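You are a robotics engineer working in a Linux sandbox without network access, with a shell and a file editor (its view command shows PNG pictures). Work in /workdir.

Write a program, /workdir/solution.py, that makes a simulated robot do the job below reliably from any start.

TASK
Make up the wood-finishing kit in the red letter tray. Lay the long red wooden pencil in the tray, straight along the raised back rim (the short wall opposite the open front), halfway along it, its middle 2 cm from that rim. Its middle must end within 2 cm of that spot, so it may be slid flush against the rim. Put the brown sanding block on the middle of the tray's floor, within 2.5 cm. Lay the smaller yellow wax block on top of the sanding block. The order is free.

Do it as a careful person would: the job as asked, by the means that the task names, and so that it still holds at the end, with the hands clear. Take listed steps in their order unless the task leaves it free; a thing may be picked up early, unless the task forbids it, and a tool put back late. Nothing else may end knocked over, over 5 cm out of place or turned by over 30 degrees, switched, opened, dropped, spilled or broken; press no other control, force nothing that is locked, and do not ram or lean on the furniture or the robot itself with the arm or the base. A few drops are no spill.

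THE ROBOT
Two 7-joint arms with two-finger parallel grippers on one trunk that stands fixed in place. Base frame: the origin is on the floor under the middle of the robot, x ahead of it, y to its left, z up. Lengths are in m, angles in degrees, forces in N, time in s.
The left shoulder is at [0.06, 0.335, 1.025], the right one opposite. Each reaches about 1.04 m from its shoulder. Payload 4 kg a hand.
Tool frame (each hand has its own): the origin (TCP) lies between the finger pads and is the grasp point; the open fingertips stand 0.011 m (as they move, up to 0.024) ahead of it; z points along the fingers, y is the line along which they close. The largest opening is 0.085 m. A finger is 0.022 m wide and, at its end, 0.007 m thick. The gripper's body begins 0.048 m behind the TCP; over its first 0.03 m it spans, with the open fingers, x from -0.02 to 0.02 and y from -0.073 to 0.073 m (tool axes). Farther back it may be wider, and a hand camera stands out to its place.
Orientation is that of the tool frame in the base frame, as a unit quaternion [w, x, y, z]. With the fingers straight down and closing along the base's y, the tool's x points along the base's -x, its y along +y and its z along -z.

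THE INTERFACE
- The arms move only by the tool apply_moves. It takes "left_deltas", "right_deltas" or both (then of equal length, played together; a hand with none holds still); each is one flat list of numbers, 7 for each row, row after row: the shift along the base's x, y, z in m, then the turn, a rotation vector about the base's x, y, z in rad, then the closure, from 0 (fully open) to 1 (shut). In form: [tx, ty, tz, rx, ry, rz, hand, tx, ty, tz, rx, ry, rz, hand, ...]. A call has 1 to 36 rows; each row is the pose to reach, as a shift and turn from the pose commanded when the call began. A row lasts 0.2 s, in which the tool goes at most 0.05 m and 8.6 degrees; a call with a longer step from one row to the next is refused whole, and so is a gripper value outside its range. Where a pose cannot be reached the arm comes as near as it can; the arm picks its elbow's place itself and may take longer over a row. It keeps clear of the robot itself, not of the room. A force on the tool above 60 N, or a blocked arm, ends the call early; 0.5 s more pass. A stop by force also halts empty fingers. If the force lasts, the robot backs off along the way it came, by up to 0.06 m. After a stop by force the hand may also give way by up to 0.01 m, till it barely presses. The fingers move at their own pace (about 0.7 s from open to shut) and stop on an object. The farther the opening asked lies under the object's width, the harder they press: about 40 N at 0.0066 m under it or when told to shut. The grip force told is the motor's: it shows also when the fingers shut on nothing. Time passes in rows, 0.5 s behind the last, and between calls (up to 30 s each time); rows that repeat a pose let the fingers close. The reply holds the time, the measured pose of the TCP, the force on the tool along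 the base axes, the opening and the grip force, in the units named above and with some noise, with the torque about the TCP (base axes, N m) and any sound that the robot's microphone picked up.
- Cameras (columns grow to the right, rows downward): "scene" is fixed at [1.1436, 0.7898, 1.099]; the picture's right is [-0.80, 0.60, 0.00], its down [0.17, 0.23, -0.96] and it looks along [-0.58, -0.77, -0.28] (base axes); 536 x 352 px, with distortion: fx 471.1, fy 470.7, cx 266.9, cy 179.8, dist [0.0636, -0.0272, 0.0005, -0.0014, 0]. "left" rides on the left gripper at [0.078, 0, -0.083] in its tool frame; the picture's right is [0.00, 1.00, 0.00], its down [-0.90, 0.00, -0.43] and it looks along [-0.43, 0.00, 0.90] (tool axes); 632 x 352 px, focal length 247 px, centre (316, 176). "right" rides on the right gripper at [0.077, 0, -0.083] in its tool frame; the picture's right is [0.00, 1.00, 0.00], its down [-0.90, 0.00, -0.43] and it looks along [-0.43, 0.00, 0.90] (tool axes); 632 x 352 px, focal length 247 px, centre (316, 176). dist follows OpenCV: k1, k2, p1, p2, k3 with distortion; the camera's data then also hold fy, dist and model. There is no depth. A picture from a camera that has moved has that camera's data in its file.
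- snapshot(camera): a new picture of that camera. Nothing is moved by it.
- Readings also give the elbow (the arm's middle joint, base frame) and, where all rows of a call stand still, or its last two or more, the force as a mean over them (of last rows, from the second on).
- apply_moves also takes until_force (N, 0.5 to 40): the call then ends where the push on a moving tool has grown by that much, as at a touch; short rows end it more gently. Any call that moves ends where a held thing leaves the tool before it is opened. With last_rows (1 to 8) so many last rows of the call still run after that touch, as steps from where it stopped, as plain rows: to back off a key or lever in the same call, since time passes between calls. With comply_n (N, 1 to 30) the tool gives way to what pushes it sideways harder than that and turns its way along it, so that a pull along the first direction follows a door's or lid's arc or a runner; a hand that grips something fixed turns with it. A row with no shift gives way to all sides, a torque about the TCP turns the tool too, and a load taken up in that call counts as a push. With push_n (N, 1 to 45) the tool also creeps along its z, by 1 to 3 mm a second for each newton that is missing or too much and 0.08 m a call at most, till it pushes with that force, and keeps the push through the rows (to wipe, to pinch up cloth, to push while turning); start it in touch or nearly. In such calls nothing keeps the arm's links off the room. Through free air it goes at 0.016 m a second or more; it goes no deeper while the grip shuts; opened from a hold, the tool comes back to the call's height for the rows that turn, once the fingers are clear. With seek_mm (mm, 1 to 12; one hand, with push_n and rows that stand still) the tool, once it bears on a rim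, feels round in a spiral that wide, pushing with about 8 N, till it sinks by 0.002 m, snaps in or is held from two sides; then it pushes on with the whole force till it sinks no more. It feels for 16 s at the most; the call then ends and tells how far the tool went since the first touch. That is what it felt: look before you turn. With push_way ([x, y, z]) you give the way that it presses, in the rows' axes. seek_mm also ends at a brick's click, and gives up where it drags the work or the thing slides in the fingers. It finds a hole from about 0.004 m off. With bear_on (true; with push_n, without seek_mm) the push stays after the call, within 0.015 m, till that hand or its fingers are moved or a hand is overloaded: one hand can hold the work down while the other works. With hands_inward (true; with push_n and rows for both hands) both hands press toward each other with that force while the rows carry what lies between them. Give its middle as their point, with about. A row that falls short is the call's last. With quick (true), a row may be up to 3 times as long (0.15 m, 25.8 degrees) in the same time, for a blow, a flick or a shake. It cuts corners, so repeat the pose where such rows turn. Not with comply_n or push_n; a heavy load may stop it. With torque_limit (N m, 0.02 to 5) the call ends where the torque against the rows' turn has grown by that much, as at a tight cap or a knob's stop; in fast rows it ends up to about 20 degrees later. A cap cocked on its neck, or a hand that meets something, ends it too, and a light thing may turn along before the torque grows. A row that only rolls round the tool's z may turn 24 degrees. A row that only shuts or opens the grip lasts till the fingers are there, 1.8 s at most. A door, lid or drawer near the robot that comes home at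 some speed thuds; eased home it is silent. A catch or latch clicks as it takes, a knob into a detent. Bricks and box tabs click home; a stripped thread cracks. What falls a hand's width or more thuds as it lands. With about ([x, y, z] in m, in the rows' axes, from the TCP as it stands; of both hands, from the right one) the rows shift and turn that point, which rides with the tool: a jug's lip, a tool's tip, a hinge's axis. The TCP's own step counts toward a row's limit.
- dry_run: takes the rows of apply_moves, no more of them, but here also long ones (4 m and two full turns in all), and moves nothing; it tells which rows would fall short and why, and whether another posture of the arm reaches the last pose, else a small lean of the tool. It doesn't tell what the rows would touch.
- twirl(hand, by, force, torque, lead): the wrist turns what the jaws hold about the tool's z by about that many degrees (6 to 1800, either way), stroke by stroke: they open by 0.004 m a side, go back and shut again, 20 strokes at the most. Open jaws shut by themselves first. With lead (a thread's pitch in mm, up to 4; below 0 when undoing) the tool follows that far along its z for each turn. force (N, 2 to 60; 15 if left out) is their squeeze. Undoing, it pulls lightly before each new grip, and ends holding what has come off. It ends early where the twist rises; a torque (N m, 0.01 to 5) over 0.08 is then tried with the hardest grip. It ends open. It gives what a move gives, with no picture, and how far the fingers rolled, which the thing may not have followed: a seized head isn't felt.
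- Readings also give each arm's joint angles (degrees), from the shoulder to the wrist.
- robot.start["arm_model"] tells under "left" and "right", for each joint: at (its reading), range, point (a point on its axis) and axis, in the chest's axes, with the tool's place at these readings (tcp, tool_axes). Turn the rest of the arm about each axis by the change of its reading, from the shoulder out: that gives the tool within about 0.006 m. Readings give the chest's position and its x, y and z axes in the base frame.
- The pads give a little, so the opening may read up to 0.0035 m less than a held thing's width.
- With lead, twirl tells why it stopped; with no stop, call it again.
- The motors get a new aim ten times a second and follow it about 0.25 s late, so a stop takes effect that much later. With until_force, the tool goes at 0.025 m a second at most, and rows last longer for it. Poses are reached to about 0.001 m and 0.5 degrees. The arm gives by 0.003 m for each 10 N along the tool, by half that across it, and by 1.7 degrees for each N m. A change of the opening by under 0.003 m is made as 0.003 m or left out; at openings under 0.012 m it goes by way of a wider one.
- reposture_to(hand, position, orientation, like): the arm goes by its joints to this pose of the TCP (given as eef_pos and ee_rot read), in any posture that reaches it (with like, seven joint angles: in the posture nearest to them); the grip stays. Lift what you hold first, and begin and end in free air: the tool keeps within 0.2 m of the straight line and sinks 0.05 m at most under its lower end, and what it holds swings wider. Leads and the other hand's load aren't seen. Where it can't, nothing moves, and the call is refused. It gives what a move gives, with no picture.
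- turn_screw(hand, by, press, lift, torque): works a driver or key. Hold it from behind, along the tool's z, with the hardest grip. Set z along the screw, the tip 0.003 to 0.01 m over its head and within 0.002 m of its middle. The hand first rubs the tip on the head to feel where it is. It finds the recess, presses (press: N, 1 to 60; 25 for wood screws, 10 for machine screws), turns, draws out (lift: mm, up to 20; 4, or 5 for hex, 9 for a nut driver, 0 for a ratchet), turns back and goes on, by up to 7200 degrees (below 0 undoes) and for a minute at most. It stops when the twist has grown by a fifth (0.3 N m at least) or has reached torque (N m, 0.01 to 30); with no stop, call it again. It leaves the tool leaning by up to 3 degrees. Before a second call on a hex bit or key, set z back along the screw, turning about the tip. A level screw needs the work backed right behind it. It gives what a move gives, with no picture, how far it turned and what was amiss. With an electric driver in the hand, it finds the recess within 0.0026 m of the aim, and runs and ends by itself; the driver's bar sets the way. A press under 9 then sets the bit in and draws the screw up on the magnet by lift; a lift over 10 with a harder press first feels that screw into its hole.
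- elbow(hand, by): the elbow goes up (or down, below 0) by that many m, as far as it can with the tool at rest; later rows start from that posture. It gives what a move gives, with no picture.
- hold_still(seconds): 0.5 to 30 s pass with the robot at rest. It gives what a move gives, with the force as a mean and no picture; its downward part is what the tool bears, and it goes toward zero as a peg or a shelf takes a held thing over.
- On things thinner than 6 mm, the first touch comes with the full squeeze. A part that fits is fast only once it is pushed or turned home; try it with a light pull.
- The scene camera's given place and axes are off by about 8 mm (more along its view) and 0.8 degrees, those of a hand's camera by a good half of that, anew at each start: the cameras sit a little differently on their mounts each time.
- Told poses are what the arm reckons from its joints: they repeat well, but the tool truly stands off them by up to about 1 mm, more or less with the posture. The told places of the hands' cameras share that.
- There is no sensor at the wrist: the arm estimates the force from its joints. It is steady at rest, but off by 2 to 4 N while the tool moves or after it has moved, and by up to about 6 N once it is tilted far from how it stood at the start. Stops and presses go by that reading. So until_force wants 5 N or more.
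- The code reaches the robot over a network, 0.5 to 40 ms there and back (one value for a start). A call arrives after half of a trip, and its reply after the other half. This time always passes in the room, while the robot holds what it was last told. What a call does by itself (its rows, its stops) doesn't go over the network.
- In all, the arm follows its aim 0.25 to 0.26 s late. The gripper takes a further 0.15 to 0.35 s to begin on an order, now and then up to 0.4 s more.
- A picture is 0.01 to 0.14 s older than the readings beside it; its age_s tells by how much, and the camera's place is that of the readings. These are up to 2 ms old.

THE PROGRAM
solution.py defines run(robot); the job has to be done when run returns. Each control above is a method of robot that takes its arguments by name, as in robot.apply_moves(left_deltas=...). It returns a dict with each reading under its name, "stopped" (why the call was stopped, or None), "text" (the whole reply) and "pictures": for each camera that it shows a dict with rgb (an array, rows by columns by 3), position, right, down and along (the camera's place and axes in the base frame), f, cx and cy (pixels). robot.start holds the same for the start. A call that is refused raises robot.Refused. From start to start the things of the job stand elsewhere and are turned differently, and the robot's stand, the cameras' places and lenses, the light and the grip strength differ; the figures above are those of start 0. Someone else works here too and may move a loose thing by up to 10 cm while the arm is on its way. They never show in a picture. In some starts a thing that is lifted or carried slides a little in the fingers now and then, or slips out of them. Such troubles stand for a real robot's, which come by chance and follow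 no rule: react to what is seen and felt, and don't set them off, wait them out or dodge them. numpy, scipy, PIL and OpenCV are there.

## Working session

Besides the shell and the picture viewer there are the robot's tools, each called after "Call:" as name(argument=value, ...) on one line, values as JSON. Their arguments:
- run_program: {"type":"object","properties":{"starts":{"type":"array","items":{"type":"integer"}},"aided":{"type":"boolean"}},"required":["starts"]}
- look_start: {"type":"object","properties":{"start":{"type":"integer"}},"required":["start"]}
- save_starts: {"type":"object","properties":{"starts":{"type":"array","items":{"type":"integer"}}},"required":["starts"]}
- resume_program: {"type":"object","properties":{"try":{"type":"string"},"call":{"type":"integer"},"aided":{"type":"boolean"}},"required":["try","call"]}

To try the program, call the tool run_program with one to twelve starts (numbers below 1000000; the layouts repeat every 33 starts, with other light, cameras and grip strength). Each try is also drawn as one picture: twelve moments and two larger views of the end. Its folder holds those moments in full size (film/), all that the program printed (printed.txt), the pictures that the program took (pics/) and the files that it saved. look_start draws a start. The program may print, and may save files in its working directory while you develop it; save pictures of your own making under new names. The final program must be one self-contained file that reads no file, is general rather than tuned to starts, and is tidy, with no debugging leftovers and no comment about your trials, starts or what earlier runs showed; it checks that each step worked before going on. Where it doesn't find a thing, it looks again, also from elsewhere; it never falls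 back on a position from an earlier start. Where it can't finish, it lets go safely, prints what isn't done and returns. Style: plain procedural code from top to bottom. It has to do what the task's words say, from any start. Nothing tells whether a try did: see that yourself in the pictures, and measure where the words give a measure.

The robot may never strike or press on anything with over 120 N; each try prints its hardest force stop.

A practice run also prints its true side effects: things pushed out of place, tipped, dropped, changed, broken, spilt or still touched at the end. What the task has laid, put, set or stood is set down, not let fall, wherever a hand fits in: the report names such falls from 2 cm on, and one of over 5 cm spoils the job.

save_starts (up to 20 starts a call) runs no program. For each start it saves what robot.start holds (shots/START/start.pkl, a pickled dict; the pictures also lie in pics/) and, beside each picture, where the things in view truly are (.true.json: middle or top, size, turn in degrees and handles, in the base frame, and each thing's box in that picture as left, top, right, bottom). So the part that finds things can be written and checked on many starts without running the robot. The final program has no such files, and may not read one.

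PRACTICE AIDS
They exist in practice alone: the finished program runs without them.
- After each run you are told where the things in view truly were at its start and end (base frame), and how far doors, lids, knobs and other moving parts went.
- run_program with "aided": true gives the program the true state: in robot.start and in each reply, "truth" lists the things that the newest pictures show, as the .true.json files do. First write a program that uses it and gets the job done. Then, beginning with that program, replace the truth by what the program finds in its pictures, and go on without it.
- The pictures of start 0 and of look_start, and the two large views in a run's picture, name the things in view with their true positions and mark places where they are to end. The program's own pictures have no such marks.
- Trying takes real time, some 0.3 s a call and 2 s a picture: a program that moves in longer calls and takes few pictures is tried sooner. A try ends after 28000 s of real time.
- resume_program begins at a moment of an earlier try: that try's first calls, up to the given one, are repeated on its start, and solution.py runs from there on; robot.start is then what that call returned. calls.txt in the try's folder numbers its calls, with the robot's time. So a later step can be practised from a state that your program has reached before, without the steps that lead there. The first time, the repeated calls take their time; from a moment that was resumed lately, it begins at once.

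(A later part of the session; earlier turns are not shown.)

```bash
cd /workdir && sed -n 900,1350p solution.py
```

```text
    lower_finger = (grasp["width"] / 2 + 0.0075) * abs(np.sin(np.radians(roll)))
    lift = lower_finger - below_middle * (1 - np.cos(np.radians(roll)))
    middle = pose[0] + frame @ [grasp["offset"], 0, -lift]
    return middle - axes[:, 2] * (fingertip_reach(grasp["width"]) - beyond_middle), axes


@functools.lru_cache(maxsize=None)
def grasp_choices(name, propped):
    """The ways to hold a thing, the plainest first. The fingertips can reach past a pencil that is propped up."""
    if name == PENCIL:
        spins, pitches, offsets = (0, 180), range(-20, 21, 5), np.arange(-4, 5) * 0.015
        tips, easy = (-0.005 if propped else 0.0005,), np.array([8, 0.03, 4, 0.004])
    else:
        spins, pitches, offsets = (0, 90, 180, 270), range(-42, 43, 6), np.arange(-2, 3) * SIZE[name][0] / 8
        tips, easy = (0.004, SIZE[name][2] / 2 - 0.001), np.array([24, 0.01, 5, 0.004])
    grasps = []
    for spin, pitch, offset, roll, tip in itertools.product(spins, pitches, offsets, range(-12, 13, 4), tips):
        endwise = spin % 180 != 0
        width = SIZE[name][0 if endwise else 1]
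        bite = SIZE[name][2] - tip - (width + 0.0075) * abs(np.sin(np.radians(roll)))
        if width < OPEN - 0.004 and bite > SIZE[name][2] / 3:
            cost = 5 * endwise + np.sum((np.array([pitch, offset, roll, tip - tips[0]]) / easy) ** 2)
            grasps.append({"spin": spin, "pitch": pitch, "offset": offset, "roll": roll, "tip height": tip,
                           "width": width, "cost": cost})
    return sorted(grasps, key=lambda grasp: grasp["cost"])


def goal_pose(job, name, spin=0):
    """Where a thing belongs, turned by `spin` from the direction of the rim, the tray or the sanding block."""
    if name == WAX:
        base, axes = job["things"][SANDER]
        return base + UP * (SIZE[SANDER][2] + SIZE[WAX][2]) / 2, turn_about(2, heading(axes[:, 0]) + spin)
    base, axes = job["tray"]
    if name == SANDER:
        return base + UP * (FLOOR + SIZE[SANDER][2] / 2), turn_about(2, spin) @ axes
    return base + axes @ [PENCIL_SPOT, 0, FLOOR + SIZE[PENCIL][2] / 2], turn_about(2, 90 + spin) @ axes


def put_pose(job, name, grasp, spin, roll):
    """Tool pose for setting a thing down; the pencil a little short, which leaves the fingers room at the rim."""
    short = job["tray"][1][:, 0] * 0.004 * (name == PENCIL)
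    tips_clear = {**grasp, "tip height": max(grasp["tip height"], 0.0005)}
    return grasp_pose(name, shifted(goal_pose(job, name, spin), -short), tips_clear, roll)


def release_opening(name, grasp):
    return min(OPEN, grasp["width"] + (0.009 if name == PENCIL else 0.018))


def best_take(job, hand, name, grasp):
    """Cost and opening for taking a thing up with this grasp; nothing else may come between the fingers."""
    pose = grasp_pose(name, job["things"][name], grasp, grasp["roll"])
    effort, best = strain(hand, pose), (np.inf, OPEN)
    for spare, tightness in ((0.024, 0), (0.012, 1), (0.008, 2.5)):
        if effort + tightness < best[0]:
            opening = min(OPEN, grasp["width"] + spare)
            boxes = obstacles(job, name) + [idle_hand(job, hand)]
            cost = effort + tightness + crowding(job, pose, opening, boxes)
            if cost < best[0] and np.isfinite(crowding(job, shifted(pose, UP * 0.001), grasp["width"] + 0.004, boxes)):
                best = (cost, opening)
    return best


def best_put(job, hand, name, grasp):
    """Cost, spin and roll for setting a thing down with this grasp. Only the round pencil may change its roll."""
    boxes = obstacles(job, *load(job, name), SANDER if name == WAX else None) + [idle_hand(job, hand)]
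    spins = (0, 180) if name == PENCIL else (0, 180, 90, 270)
    rolls = range(-50, 51, 5) if name == PENCIL else (grasp["roll"],)
    best = (np.inf, 0, 0)
    for spin, roll in itertools.product(spins, rolls):
        pose = put_pose(job, name, grasp, spin, roll)
        effort = strain(hand, pose) + (roll / 35) ** 2 + 4 * (spin % 180 != 0)
        if effort < best[0] and gap_between((*goal_pose(job, name, spin), SIZE[name]), boxes) > 0.003:
            best = min(best, (effort + crowding(job, pose, release_opening(name, grasp), boxes), spin, roll))
    return best


def plan_transfer(job, name):
    """The cheapest way to take a thing up and set it down in its place, or None."""
    limit, plan = 28, None
    for grasp, hand in itertools.product(grasp_choices(name, not on_ground(job["things"][name])), hands_for(job, name)):
        if grasp["cost"] >= limit:
            break
        take_cost, opening = best_take(job, hand, name, grasp)
        if grasp["cost"] + take_cost < limit:
            put_cost, spin, roll = best_put(job, hand, name, grasp)
            if grasp["cost"] + take_cost + put_cost < limit:
                limit = grasp["cost"] + take_cost + put_cost
                plan = dict(grasp, hand=hand, opening=opening, put=put_pose(job, name, grasp, spin, roll), tilt=roll)
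    return plan


# ---------------------------------------------------------------- choosing how to slide what can't be grasped

def ways_to_free(job, name):
    """Directions and lengths by which a thing can slide to more room and easier reach, the best first."""
    position, axes = job["things"][name]
    if name == PENCIL:
        ways = [turn_about(2, angle) @ level(axes[:, 1]) for angle in range(0, 360, 90)]
    elif stands_up((position, axes)):
        ways = [sign * level(axes[:, 2]) for sign in (1, -1)]
    else:
        ways = [turn_about(2, angle) @ job["tray"][1][:, 0] for angle in range(0, 360, 30)]
    outline_points = np.array(list(itertools.product(np.linspace(-0.5, 0.5, 13), (-0.5, 0, 0.5), (-0.5, 0.5))))
    points = position + (outline_points * SIZE[name]) @ axes.T
    foot = points[:, 2] < points[:, 2].min() + 0.004
    points[:, 2] = TABLE + 0.008
    lengths, boxes, found = np.arange(0, 0.125, 0.005), obstacles(job, name), []
    for way in ways:
        paths = points + lengths[:, None, None] * way
        middles = paths.mean(axis=1)
        gaps = np.array([box_distance(paths, box).min(axis=1) for box in boxes])
        foot_gaps = np.array([box_distance(paths[:, foot].mean(axis=1), box) for box in boxes])
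        blocked = np.any((gaps < 0.005) & (foot_gaps < foot_gaps[:, :1] - 0.002), axis=0)
        gaps = np.array([*gaps, on_map(job["clear"], paths).min(axis=1), on_map(job["inside edge"], middles) - 0.02])
        blocked |= np.any(gaps < np.minimum(gaps[:, :1], 0.008) - 0.003, axis=0)
        trouble = np.maximum(0.06 - gaps, 0).sum(axis=0) + np.maximum(stretch_to(middles) - 0.72, 0) + 0.2 * lengths
        trouble[(np.cumsum(blocked) > 0) | (lengths < 0.02)] = np.inf
        if np.isfinite(trouble.min()):
            found.append((trouble.min(), way, lengths[np.argmin(trouble)]))
    return [item[1:] for item in sorted(found, key=lambda item: item[0])]


def slide_contacts(job, name, way, length):
    """Where the fingertips may slide a thing from: cost, spot, line of the fingers, pitches, stroke and manner."""
    pose = position, axes = job["things"][name]
    across = np.cross(UP, way)
    if name == PENCIL:
        skew = np.radians(line_angle(axes[:, 0], across))
        for along in (0, -0.025, 0.025, -0.05, 0.05):
            spot = position + axes[:, 0] * along
            if on_ground(pose) and skew < 0.6:
                behind = 0.022 + 0.04 * np.tan(skew)
                yield (100 * abs(along), spot - way * behind - UP * 0.003, across, (0, -42, 42),
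                       length + behind - 0.012, "sweep")
            for ahead in np.arange(-0.005, 0.012, 0.002):
                rolling = 1 + np.cos(skew)
                yield (20 + 100 * abs(along) + 1500 * ahead, spot + way * ahead + UP * 0.002, level(axes[:, 0]),
                       (0, -8, 8, -16, 16), min(length * rolling, 0.06), "press")
        return
    top, _, size = top_face((*pose, SIZE[name]))
    normal = axes[:, np.argmin(size)]
    forward = way - normal * (way @ normal)
    places = [(6, 0.0, min(length, 0.06)), (8, 0.012, min(length, 0.06))]
    if stands_up(pose):
        places.append((0, SIZE[name][2] / 2 + 0.003, 0.045))  # drawn by its leading edge, it lies down
    for (cost, ahead, stroke), line in itertools.product(places, (across, way, *job["tray"][1].T[:2])):
        if cost or line is across:
            yield cost, top + ahead * forward, line, range(-36, 37, 12), stroke, "press"


def plan_slide(job, name, way, length):
    """The cheapest way to slide a thing with the fingertips, or None."""
    limit, plan = np.inf, None
    for hand, (cost, spot, line, pitches, stroke, manner) in itertools.product(
            hands_for(job, name), slide_contacts(job, name, way, length)):
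        boxes = obstacles(job, name) + [idle_hand(job, hand)]
        opening = 0.06 if manner == "sweep" else 0.02
        for spin, pitch in itertools.product((0, 180), pitches):
            axes = turn_about(2, heading(line) + 90 + spin) @ FINGERS_DOWN @ turn_about(1, pitch)
            start = spot + UP * 0.011 * abs(axes[2, 0]) - axes[:, 2] * fingertip_reach(opening)
            tucked_under = manner == "sweep" and axes[:, 2] @ way > 0.3  # the pencil, under slanting fingertips
            travel, total = stroke + 0.008 * tucked_under, cost + (pitch / 30) ** 2
            if total < limit:
                poses = [(start + way * part, axes) for part in np.linspace(0, travel, 4)]
                total += max(strain(hand, pose) + crowding(job, pose, opening, boxes) for pose in poses)
            if total < limit:
                limit = total
                plan = {"hand": hand, "start": (start, axes), "stroke": way * travel, "opening": opening,
                        "manner": manner}
    return plan


# ---------------------------------------------------------------- looking over the bench

def lookout_pose(job, hand, lookout=LOOKOUTS[0]):
    """A pose from which the hand's camera looks down on the bench."""
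    return job["middle"] + np.array(lookout) * [1, SIDE[hand], 1], orientation(hand, np.radians([0, -35, 0]), 180)


def go_to_lookout(job, hand, lookout=LOOKOUTS[0]):
    """Raises the hand clear of everything and takes it to a lookout. At the first one, a wound-up arm unwinds."""
    here, there = tool_pose(job, hand), lookout_pose(job, hand, lookout)
    if not is_at(job, hand, there):
        move(job, hand, [at_height(here, max(here[0][2], TABLE + 0.16)), there, there], OPEN)
        winding = np.abs(np.subtract(job["readings"][hand + "_joint angles"], POSTURE)).max()
        if lookout == LOOKOUTS[0] and winding > 45 and not job["readings"]["stopped"]:
            take_posture(job, hand, there)


def look_from(job, lookout):
    """The views of the two hands from a lookout."""
    views = []
    for hand in SIDE:
        go_to_lookout(job, hand, lookout)
        views.append(look(job, hand))
        go_to_lookout(job, hand)
    return views


def get_bearings(job):
    """Finds the tray and sets the cameras' places right. Returns False if there is no tray to be seen."""
    views = [make_view(job, hand, job["robot"].start["pictures"][hand]) for hand in SIDE]
    if tray := find_tray(views):
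        job["middle"] = tray[0]
    for hand in sorted(SIDE, key=lambda hand: abs(tool_pose(job, hand)[0][1])):
        take_posture(job, hand, lookout_pose(job, hand))
    for lookout in LOOKOUTS:
        views += look_from(job, lookout)
        job["tray"] = find_tray(views)
        if job["tray"] is not None:
            align_cameras(job, views)
            job["middle"] = job["tray"][0]
            return True
    return False


def locate(job, views):
    """Finds the tray and the three things in these views; a thing that isn't seen becomes None."""
    tray, job["things"] = find_tray(views), dict.fromkeys(SIZE)
    if tray is None:
        return
    job["tray"] = tray
    map_bench(job, views)
    for name in (SANDER, WAX):
        job["things"][name] = find_block(job, name, views)
    job["things"][PENCIL] = find_pencil(job, views)
    map_clutter(job, views)


def survey(job, thorough=False):
    """Finds the tray and the three things. Where one is missing or doesn't lie flat, it looks from elsewhere too."""
    views = []
    for hand in SIDE:
        go_to_lookout(job, hand)
    for count, lookout in enumerate(LOOKOUTS):
        views += look_from(job, lookout)
        locate(job, views)
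        poses = job["things"].values()
        if all(pose is not None for pose in poses) and (count > 0 or not thorough and all(map(lies_flat, poses))):
            return


def look_closely(job, hand, name):
    """The thing's pose as the hand sees it from just above, or None if it no longer lies about there."""
    view, pose = look(job, hand), job["things"][name]
    seen = close_pencil(job, view, pose) if name == PENCIL else close_block(job, name, view, pose)
    if seen is None or np.linalg.norm(seen[0] - pose[0]) > 0.012 or line_angle(seen[1][:, 0], pose[1][:, 0]) > 10:
        return None
    return seen


def in_place(job, name):
    pose = job["things"][name]
    if pose is None or name == WAX and job["things"][SANDER] is None:
        return False
    position, axes = goal_pose(job, name)
    offset, along = pose[0] - position, job["tray"][1][:, 0]
    if name == PENCIL:
        offset -= along * np.clip(offset @ along - 0.009, 0, 0.007)  # it may lie flush against the rim
    straight = name != PENCIL or line_angle(pose[1][:, 0], axes[:, 0]) < 6
    return lies_flat(pose) and straight and np.linalg.norm(offset) < TOLERANCE[name]


# ---------------------------------------------------------------- handling the things

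def backed_off(pose, distance):
    """The pose drawn upward without the pads' moving across their own plane."""
    closing = pose[1][:, 1]
    return shifted(pose, unit(UP - closing * closing[2]) * distance)


def come_down(job, hand, pose, opening):
    """Goes over a pose and feels its way down to it. Returns False if it doesn't get there."""
    height = max(pose[0][2], CLEAR_HEIGHT)
    return (move(job, hand, [at_height(pose, height + 0.05), at_height(pose, height)], opening)
            and move(job, hand, [pose], opening, 0.005, until_force=8))


def touch_down(job, hand, depth, opening):
    """Lowers the hand slowly till it bears on something. Returns False if it meets nothing."""
    return not shift(job, hand, -UP * depth, opening, 0.002, until_force=6)


def withdraw(job, hand, opening):
    """Draws the fingers back along themselves, then up."""
    here = tool_pose(job, hand)
    back = shifted(here, UP * 0.005 - here[1][:, 2] * 0.03)
    move(job, hand, [back, at_height(back, max(back[0][2], CLEAR_HEIGHT))], opening, 0.012)


def holds(job, plan):
    return abs(grip_width(job, plan["hand"]) - plan["width"]) < 0.004 + 0.05 * plan["width"]


def take(job, name, plan, trust_survey):
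    """Grasps a thing. Returns what went wrong, or None."""
    hand, opening = plan["hand"], plan["opening"]
    hover = max(SIZE[name][2] + 0.01, 0.02)
    if not come_down(job, hand, backed_off(grasp_pose(name, job["things"][name], plan, plan["roll"]), hover), opening):
        return "the way down to it is barred"
    seen = look_closely(job, hand, name)
    if seen is None and not trust_survey:
        return "it no longer lies where it was seen"
    grasp = grasp_pose(name, seen or job["things"][name], plan, plan["roll"])
    by_touch = name == PENCIL and on_ground(job["things"][name])
    way_in = [backed_off(grasp, hover - 0.003), backed_off(grasp, 0.002 * by_touch)]
    if not move(job, hand, way_in, opening, 0.004, until_force=8):
        return "the fingers met something"
    if by_touch:
        opening = release_opening(name, plan)
        set_grip(job, hand, opening)
        if not touch_down(job, hand, 0.02, opening):
            return "the fingers found no ground"
        shift(job, hand, UP * 0.0012, opening)
    set_grip(job, hand, 0)
    if not holds(job, plan):
        set_grip(job, hand, opening)
        return "the fingers didn't close on it"
    return None


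def carry_path(job, name, plan):
    """Poses that take the held thing over the walls to just above its place."""
    here, put = tool_pose(job, plan["hand"]), plan["put"]
    thing = corners((*job["things"][name], SIZE[name]))
    sweep = np.linspace(thing, thing + put[0] - here[0], 30) * [1, 1, 0]
    tops = [corners(box)[:, 2].max() for box in obstacles(job, *load(job, name))
            if box_distance(sweep + UP * box[0][2], box).min() < (0.005 if name == PENCIL else 0.025)]
    underside = max(tops + [TABLE + FLOOR]) + 0.015
    raised = shifted(here, UP * max(underside - thing[:, 2].min(), 0.025))
    height = max(raised[0][2], put[0][2] + underside - goal_pose(job, name)[0][2] + SIZE[name][2] / 2)
    if name != PENCIL or any(over_tray(job["tray"], job["things"][other][0])
                             for other in (SANDER, WAX) if job["things"][other]):
        return [at_height(here, height), at_height(put, height)]
    along = job["tray"][1][:, 0]
    longest = min((put[0] - here[0]) @ along, 0.17) if over_tray(job["tray"], here[0]) else 0.17
    run_ups = [length for length in np.arange(0.02, longest, 0.01)
               if wrist_distance(plan["hand"], shifted(put, -along * length)) < WRIST_REACH]
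    entry = shifted(put, -along * max(run_ups, default=0.02))
    return [at_height(here, height), at_height(entry, height), shifted(entry, UP * 0.015), shifted(put, UP * 0.012)]


def let_go(job, hand, opening, tilt=0):
    """Opens the fingers where the held thing has touched down, and withdraws."""
    eased = shifted(tool_pose(job, hand), UP * (0.001 + 0.005 * abs(np.sin(np.radians(tilt)))))
    move(job, hand, [eased] * 3, opening)
    withdraw(job, hand, opening)


def transfer(job, name, plan, trust_survey):
    """Takes a thing up and sets it down in its place. Returns what went wrong, or None."""
    hand, opening = plan["hand"], release_opening(name, plan)
    trouble = take(job, name, plan, trust_survey)
    if trouble:
        withdraw(job, hand, plan["opening"])
        return trouble
    path = carry_path(job, name, plan)
    if move(job, hand, path, 0, 0.03) and holds(job, plan):
        move(job, hand, [shifted(plan["put"], UP * 0.006)], 0, 0.005, until_force=8)
    if not holds(job, plan) or "left the tool" in (job["readings"]["stopped"] or ""):
        set_grip(job, hand, 0)
        if grip_width(job, hand) < 0.002:
            job["fallen"].add(name)
            withdraw(job, hand, 0)
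            return "it slipped out of the fingers"
    if np.linalg.norm(tool_pose(job, hand)[0] - plan["put"][0]) > 0.02:
        move(job, hand, [at_height(tool_pose(job, hand), path[0][0][2]), path[0]], 0, 0.02)
        touch_down(job, hand, tool_pose(job, hand)[0][2] - TABLE, 0)
        let_go(job, hand, plan["opening"])
        return "it couldn't be carried to its place and was put back"
    if not job["readings"]["stopped"]:
        touch_down(job, hand, 0.05, 0)
    let_go(job, hand, opening, plan["tilt"])
    job["fallen"].discard(name)
    return None


def slide(job, plan):
    """Slides a thing with the fingertips. Returns False if they couldn't get at it."""
    hand, opening, manner = plan["hand"], plan["opening"], plan["manner"]
    there = come_down(job, hand, shifted(plan["start"], UP * 0.015), opening) and touch_down(job, hand, 0.04, opening)
    if there and manner == "press":
        there = shift(job, hand, plan["stroke"], opening, 0.005, push_n=6, push_way=[0, 0, -1])
    elif there:
        start = shifted(tool_pose(job, hand), UP * 0.002)
        there = move(job, hand, [start, shifted(start, plan["stroke"])], opening, 0.005, until_force=10)
    shift(job, hand, UP * 0.012, opening, 0.004)
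    withdraw(job, hand, opening)
    return there


def way_to_spot(job):
    """How the pencil can be swept on to its spot, if it lies short of that: a list of one direction and length."""
    position, axes = pose = job["things"][PENCIL]
    along, across = job["tray"][1].T[:2]
    offset = goal_pose(job, PENCIL)[0] - position
    skew = line_angle(axes[:, 0], across)
    lined_up = on_ground(pose) and skew < 30 and abs(offset @ across) < 0.012 and offset @ along < PENCIL_SPOT
    return [(along, offset @ along + 0.003)] if lined_up and (offset @ along > 0.007 or skew > 4) else []


def work_on(job, name):
    """One try at a thing: it is put in its place, or, if it can't be grasped where it lies, slid."""
    position = job["things"][name][0]
    tries = sum(np.linalg.norm(position - spot) < 0.003 for spot in job["tried"][name])
    job["tried"][name].append(position)
    plan = plan_transfer(job, name) if tries % 3 < 2 else None
    if plan:
        trouble = transfer(job, name, plan, tries > 0)
        print(f"{name}: {trouble or 'set down'}")
        return trouble is None
    choices = way_to_spot(job) if name == PENCIL else []
    if in_place(job, name):
        job["fallen"].discard(name)
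    else:
        choices += ways_to_free(job, name)
    plans = filter(None, (plan_slide(job, name, *choice) for choice in choices))
    plans = list(itertools.islice(plans, tries + 1))
    slid = bool(plans) and slide(job, plans[tries % len(plans)])
    print(f"{name}: can't be grasped where it lies; {'slid it' if slid else 'could not slide it'}")
    return False


# ---------------------------------------------------------------- the job

def next_thing(job):
    """The first thing that is out of place, or only fell into place, and can be worked on; or None."""
    sander, wax = job["things"][SANDER], job["things"][WAX]
    order = [PENCIL, SANDER, WAX] if in_place(job, SANDER) else [PENCIL, SANDER]
    if sander and wax and lies_flat(sander):
        if gap_between((*goal_pose(job, SANDER), SIZE[SANDER]), [(*wax, SIZE[WAX])]) < 0.025:
            order = [PENCIL, WAX, SANDER]  # the wax block is in the sanding block's way
    for name in order:
        wanting = name in job["fallen"] or not in_place(job, name)
        if wanting and job["things"][name] and len(job["tried"][name]) < MOST_TRIES:
            return name
    return None


def run(robot):
    job = {"robot": robot, "readings": robot.start, "cameras": {}, "tray": None, "things": dict.fromkeys(SIZE),
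           "middle": AHEAD, "tried": {name: [] for name in SIZE}, "fallen": set()}
    if not get_bearings(job):
        print("Not done: the tray wasn't found.")
        return
    survey(job)
    while name := next_thing(job):
        survey(job, thorough=not work_on(job, name))
    undone = [name for name in SIZE if not in_place(job, name)]
    print("Not in place: " + ", ".join(undone) if undone else "The kit is made up.")
```

Call:
run_program(starts=[200,201,202,203,204,205,206,207,208,209,210,211])

```text
start 200: the program ran to its end; ended at 174 s after 67 calls; force stops 0; side effects: none; picture: runs/024_start200/film.png
truly, at the start (base frame, m): pencil middle [0.638, 0.365, 0.744], turned -90.0 degrees; offcut tray top [0.76, -0.02, 0.744], turned -90.0 degrees; sanding block middle [0.577, -0.273, 0.755], turned -90.0 degrees; beeswax block middle [0.721, 0.17, 0.751], turned -94.0 degrees; letter tray middle [0.76, -0.02, 0.772], turned -90.0 degrees
truly, at the end (base frame, m): pencil middle [0.907, -0.021, 0.748], turned -92.0 degrees; offcut tray top [0.762, -0.02, 0.744], turned -90.0 degrees; sanding block middle [0.761, -0.02, 0.759], turned 180.0 degrees; beeswax block middle [0.759, -0.016, 0.785], turned 0.0 degrees; grey spacer middle [0.888, 0.184, 0.748], turned -90.0 degrees; letter tray middle [0.762, -0.02, 0.772], turned -90.0 degrees
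pencil: set down
sanding block: it no longer lies where it was seen
sanding block: set down
wax block: set down
The kit is made up.

start 201: the program ran to its end; ended at 122 s after 48 calls; force stops 0; side effects: none; picture: runs/024_start201/film.png
truly, at the start (base frame, m): pencil middle [0.569, 0.261, 0.744], turned -90.0 degrees; offcut tray top [0.71, -0.07, 0.744], turned -90.0 degrees; sanding block middle [0.594, -0.319, 0.755], turned -90.0 degrees; beeswax block middle [0.687, 0.218, 0.751], turned -67.0 degrees; letter tray middle [0.71, -0.07, 0.772], turned -90.0 degrees; grey spacer middle [0.838, 0.133, 0.748], turned -90.0 degrees; metal card middle [0.869, 0.091, 0.743], turned -90.0 degrees
truly, at the end (base frame, m): pencil middle [0.855, -0.07, 0.748], turned -90.0 degrees; offcut tray top [0.71, -0.07, 0.744], turned -90.0 degrees; sanding block middle [0.712, -0.07, 0.759], turned 179.0 degrees; beeswax block middle [0.71, -0.07, 0.785], turned -1.0 degrees; grey spacer middle [0.838, 0.133, 0.748], turned -90.0 degrees; letter tray middle [0.71, -0.07, 0.772], turned -90.0 degrees
pencil: set down
sanding block: set down
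wax block: set down
The kit is made up.

start 202: the program ran to its end; ended at 118 s after 48 calls; force stops 0; side effects: none; picture: runs/024_start202/film.png
truly, at the start (base frame, m): pencil middle [0.599, 0.292, 0.744], turned -90.0 degrees; offcut tray top [0.66, 0.03, 0.744], turned -90.0 degrees; sanding block middle [0.575, -0.254, 0.755], turned -90.0 degrees; beeswax block middle [0.528, 0.236, 0.751], turned -168.0 degrees; letter tray middle [0.66, 0.03, 0.772], turned -90.0 degrees; grey spacer middle [0.788, 0.233, 0.748], turned -90.0 degrees
truly, at the end (base frame, m): pencil middle [0.806, 0.027, 0.748], turned -90.0 degrees; offcut tray top [0.66, 0.03, 0.744], turned -90.0 degrees; sanding block middle [0.659, 0.029, 0.759], turned 180.0 degrees; beeswax block middle [0.658, 0.03, 0.785], turned 180.0 degrees; grey spacer middle [0.788, 0.233, 0.748], turned -90.0 degrees; letter tray middle [0.66, 0.03, 0.772], turned -90.0 degrees
truly, parts that move: amber laser shield slides from 0 (shut) to 165 (open) mm: 165 at the start, 165 to 165 on the way, 165 at the end
pencil: set down
sanding block: set down
wax block: set down
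The kit is made up.

start 203: the program ran to its end; ended at 190 s after 78 calls; force stops 0; side effects: none; picture: runs/024_start203/film.png
truly, at the start (base frame, m): pencil middle [0.698, 0.325, 0.744], turned -90.0 degrees; offcut tray top [0.71, -0.07, 0.744], turned -90.0 degrees; sanding block middle [0.755, -0.359, 0.755], turned -90.0 degrees; beeswax block middle [0.59, 0.238, 0.751], turned -59.0 degrees; letter tray middle [0.71, -0.07, 0.772], turned -90.0 degrees
truly, at the end (base frame, m): pencil middle [0.859, -0.071, 0.748], turned -91.0 degrees; offcut tray top [0.711, -0.07, 0.744], turned -90.0 degrees; sanding block middle [0.712, -0.072, 0.759], turned 179.0 degrees; beeswax block middle [0.711, -0.073, 0.785], turned -1.0 degrees; grey spacer middle [0.838, 0.133, 0.748], turned -90.0 degrees; letter tray middle [0.711, -0.07, 0.772], turned -90.0 degrees
truly, parts that move: amber laser shield slides from 0 (shut) to 165 (open) mm: 165 at the start, 165 to 165 on the way, 165 at the end
pencil: set down
sanding block: set down
wax block: it no longer lies where it was seen
wax block: it slipped out of the fingers
wax block: set down
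The kit is made up.

start 204: the program ran to its end; ended at 116 s after 48 calls; force stops 0; side effects: none; picture: runs/024_start204/film.png
truly, at the start (base frame, m): pencil middle [0.567, 0.325, 0.744], turned -90.0 degrees; offcut tray top [0.71, -0.02, 0.744], turned -90.0 degrees; sanding block middle [0.529, -0.288, 0.755], turned -90.0 degrees; beeswax block middle [0.743, 0.366, 0.751], turned 113.0 degrees; letter tray middle [0.71, -0.02, 0.772], turned -90.0 degrees; grey spacer middle [0.838, 0.183, 0.748], turned -90.0 degrees
truly, at the end (base frame, m): pencil middle [0.856, -0.022, 0.748], turned -90.0 degrees; offcut tray top [0.711, -0.02, 0.744], turned -90.0 degrees; sanding block middle [0.71, -0.022, 0.759], turned 180.0 degrees; beeswax block middle [0.709, -0.024, 0.785], turned 179.0 degrees; grey spacer middle [0.838, 0.183, 0.748], turned -90.0 degrees; letter tray middle [0.711, -0.02, 0.772], turned -90.0 degrees
truly, parts that move: amber laser shield slides from 0 (shut) to 165 (open) mm: 165 at the start, 165 to 165 on the way, 165 at the end
pencil: set down
sanding block: set down
wax block: set down
The kit is made up.

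start 205: the program ran to its end; ended at 181 s after 71 calls; force stops 0; side effects: none; picture: runs/024_start205/film.png
truly, at the start (base frame, m): pencil middle [0.609, 0.369, 0.744], turned -90.0 degrees; offcut tray top [0.71, -0.02, 0.744], turned -90.0 degrees; sanding block middle [0.761, -0.291, 0.755], turned -90.0 degrees; beeswax block middle [0.747, 0.22, 0.751], turned 104.0 degrees; letter tray middle [0.71, -0.02, 0.772], turned -90.0 degrees
truly, at the end (base frame, m): pencil middle [0.858, -0.021, 0.748], turned -91.0 degrees; offcut tray top [0.71, -0.02, 0.744], turned -90.0 degrees; sanding block middle [0.71, -0.019, 0.759], turned 180.0 degrees; beeswax block middle [0.709, -0.019, 0.785], turned -180.0 degrees; grey spacer middle [0.838, 0.184, 0.748], turned -90.0 degrees; letter tray middle [0.71, -0.02, 0.772], turned -90.0 degrees
truly, parts that move: amber laser shield slides from 0 (shut) to 165 (open) mm: 165 at the start, 165 to 165 on the way, 165 at the end; laser power switch turns from -12 (shut) to 12 (open) degrees: 12 at the start, 12 to 12 on the way, 12 at the end
pencil: set down
sanding block: set down
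wax block: it slipped out of the fingers
wax block: set down
The kit is made up.

start 206: the program ran to its end; ended at 123 s after 48 calls; force stops 0; side effects: none; picture: runs/024_start206/film.png
truly, at the start (base frame, m): pencil middle [0.629, 0.352, 0.744], turned -90.0 degrees; offcut tray top [0.66, -0.02, 0.744], turned -90.0 degrees; sanding block middle [0.587, -0.234, 0.755], turned -90.0 degrees; beeswax block middle [0.55, 0.331, 0.751], turned -118.0 degrees; letter tray middle [0.66, -0.02, 0.772], turned -90.0 degrees
truly, at the end (base frame, m): pencil middle [0.808, -0.022, 0.748], turned -89.0 degrees; offcut tray top [0.661, -0.02, 0.744], turned -90.0 degrees; sanding block middle [0.661, -0.022, 0.759], turned 180.0 degrees; beeswax block middle [0.662, -0.02, 0.785], turned 0.0 degrees; grey spacer middle [0.788, 0.183, 0.748], turned -90.0 degrees; letter tray middle [0.661, -0.02, 0.772], turned -90.0 degrees
pencil: set down
sanding block: set down
wax block: set down
The kit is made up.

start 207: the program ran to its end; ended at 206 s after 73 calls; force stops 0; side effects: none; picture: runs/024_start207/film.png
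truly, at the start (base frame, m): pencil middle [0.612, 0.411, 0.744], turned -90.0 degrees; offcut tray top [0.71, 0.03, 0.744], turned -90.0 degrees; sanding block middle [0.706, -0.168, 0.755], turned -90.0 degrees; beeswax block middle [0.711, 0.371, 0.751], turned -136.0 degrees; letter tray middle [0.71, 0.03, 0.772], turned -90.0 degrees
truly, at the end (base frame, m): pencil middle [0.857, 0.031, 0.748], turned -90.0 degrees; offcut tray top [0.71, 0.03, 0.744], turned -90.0 degrees; sanding block middle [0.709, 0.028, 0.759], turned -180.0 degrees; beeswax block middle [0.709, 0.029, 0.785], turned -180.0 degrees; grey spacer middle [0.838, 0.233, 0.748], turned -90.0 degrees; letter tray middle [0.71, 0.03, 0.772], turned -90.0 degrees
truly, parts that move: amber laser shield slides from 0 (shut) to 165 (open) mm: 165 at the start, 165 to 165 on the way, 165 at the end
pencil: set down
sanding block: set down
wax block: it no longer lies where it was seen
wax block: set down
The kit is made up.

start 208: the program ran to its end; ended at 139 s after 54 calls; force stops 0; side effects: none; picture: runs/024_start208/film.png
truly, at the start (base frame, m): pencil middle [0.674, 0.385, 0.744], turned -90.0 degrees; offcut tray top [0.71, 0.03, 0.744], turned -90.0 degrees; sanding block middle [0.623, -0.203, 0.755], turned -90.0 degrees; beeswax block middle [0.743, 0.444, 0.751], turned 77.0 degrees; letter tray middle [0.71, 0.03, 0.772], turned -90.0 degrees
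truly, at the end (base frame, m): pencil middle [0.856, 0.028, 0.748], turned -91.0 degrees; offcut tray top [0.711, 0.03, 0.744], turned -90.0 degrees; sanding block middle [0.711, 0.028, 0.759], turned 180.0 degrees; beeswax block middle [0.709, 0.027, 0.785], turned 179.0 degrees; grey spacer middle [0.838, 0.233, 0.748], turned -90.0 degrees; letter tray middle [0.711, 0.03, 0.772], turned -90.0 degrees
truly, parts that move: amber laser shield slides from 0 (shut) to 165 (open) mm: 165 at the start, 165 to 165 on the way, 165 at the end
pencil: set down
sanding block: set down
wax block: set down
The kit is made up.

start 209: the program ran to its end; ended at 328 s after 125 calls; force stops 0; side effects: none; picture: runs/024_start209/film.png
truly, at the start (base frame, m): pencil middle [0.633, 0.236, 0.744], turned -90.0 degrees; offcut tray top [0.735, -0.059, 0.744], turned 88.0 degrees; sanding block middle [0.829, -0.299, 0.755], turned -90.0 degrees; beeswax block middle [0.762, 0.385, 0.751], turned -126.0 degrees; letter tray middle [0.735, -0.059, 0.772], turned 88.0 degrees
truly, at the end (base frame, m): pencil middle [0.587, -0.057, 0.748], turned -92.0 degrees; offcut tray top [0.735, -0.059, 0.744], turned 88.0 degrees; sanding block middle [0.734, -0.062, 0.759], turned 179.0 degrees; beeswax block middle [0.734, -0.062, 0.785], turned 178.0 degrees; letter tray middle [0.735, -0.059, 0.772], turned 88.0 degrees
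truly, parts that move: amber laser shield slides from 0 (shut) to 165 (open) mm: 165 at the start, 165 to 165 on the way, 165 at the end
pencil: set down
sanding block: it no longer lies where it was seen
sanding block: can't be grasped where it lies; slid it
sanding block: can't be grasped where it lies; slid it
sanding block: set down
wax block: it slipped out of the fingers
wax block: it slipped out of the fingers
wax block: set down
The kit is made up.

start 210: the program ran to its end; ended at 156 s after 61 calls; force stops 0; side effects: none; picture: runs/024_start210/film.png
truly, at the start (base frame, m): pencil middle [0.573, 0.349, 0.744], turned -90.0 degrees; offcut tray top [0.71, 0.03, 0.744], turned -90.0 degrees; sanding block middle [0.685, -0.241, 0.755], turned -90.0 degrees; beeswax block middle [0.74, 0.268, 0.751], turned 118.0 degrees; letter tray middle [0.71, 0.03, 0.772], turned -90.0 degrees; grey spacer middle [0.838, 0.233, 0.748], turned -90.0 degrees
truly, at the end (base frame, m): pencil middle [0.857, 0.028, 0.748], turned -90.0 degrees; offcut tray top [0.71, 0.03, 0.744], turned -90.0 degrees; sanding block middle [0.71, 0.028, 0.759], turned -180.0 degrees; beeswax block middle [0.708, 0.029, 0.785], turned -180.0 degrees; grey spacer middle [0.838, 0.233, 0.748], turned -90.0 degrees; letter tray middle [0.71, 0.03, 0.772], turned -90.0 degrees
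truly, parts that move: amber laser shield slides from 0 (shut) to 165 (open) mm: 165 at the start, 165 to 165 on the way, 165 at the end
pencil: set down
sanding block: it no longer lies where it was seen
sanding block: set down
wax block: set down
The kit is made up.

start 211: the program ran to its end; ended at 119 s after 48 calls; force stops 0; side effects: none; picture: runs/024_start211/film.png
truly, at the start (base frame, m): pencil middle [0.602, 0.231, 0.744], turned -90.0 degrees; offcut tray top [0.66, -0.02, 0.744], turned -90.0 degrees; sanding block middle [0.478, -0.316, 0.755], turned -90.0 degrees; beeswax block middle [0.51, 0.349, 0.751], turned 39.0 degrees; letter tray middle [0.66, -0.02, 0.772], turned -90.0 degrees
truly, at the end (base frame, m): pencil middle [0.808, -0.022, 0.748], turned -91.0 degrees; offcut tray top [0.661, -0.02, 0.744], turned -90.0 degrees; sanding block middle [0.662, -0.021, 0.759], turned 180.0 degrees; beeswax block middle [0.662, -0.02, 0.785], turned -1.0 degrees; grey spacer middle [0.788, 0.183, 0.748], turned -90.0 degrees; letter tray middle [0.661, -0.02, 0.772], turned -90.0 degrees
truly, parts that move: amber laser shield slides from 0 (shut) to 165 (open) mm: 165 at the start, 165 to 165 on the way, 165 at the end
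pencil: set down
sanding block: set down
wax block: set down
The kit is made up.
```

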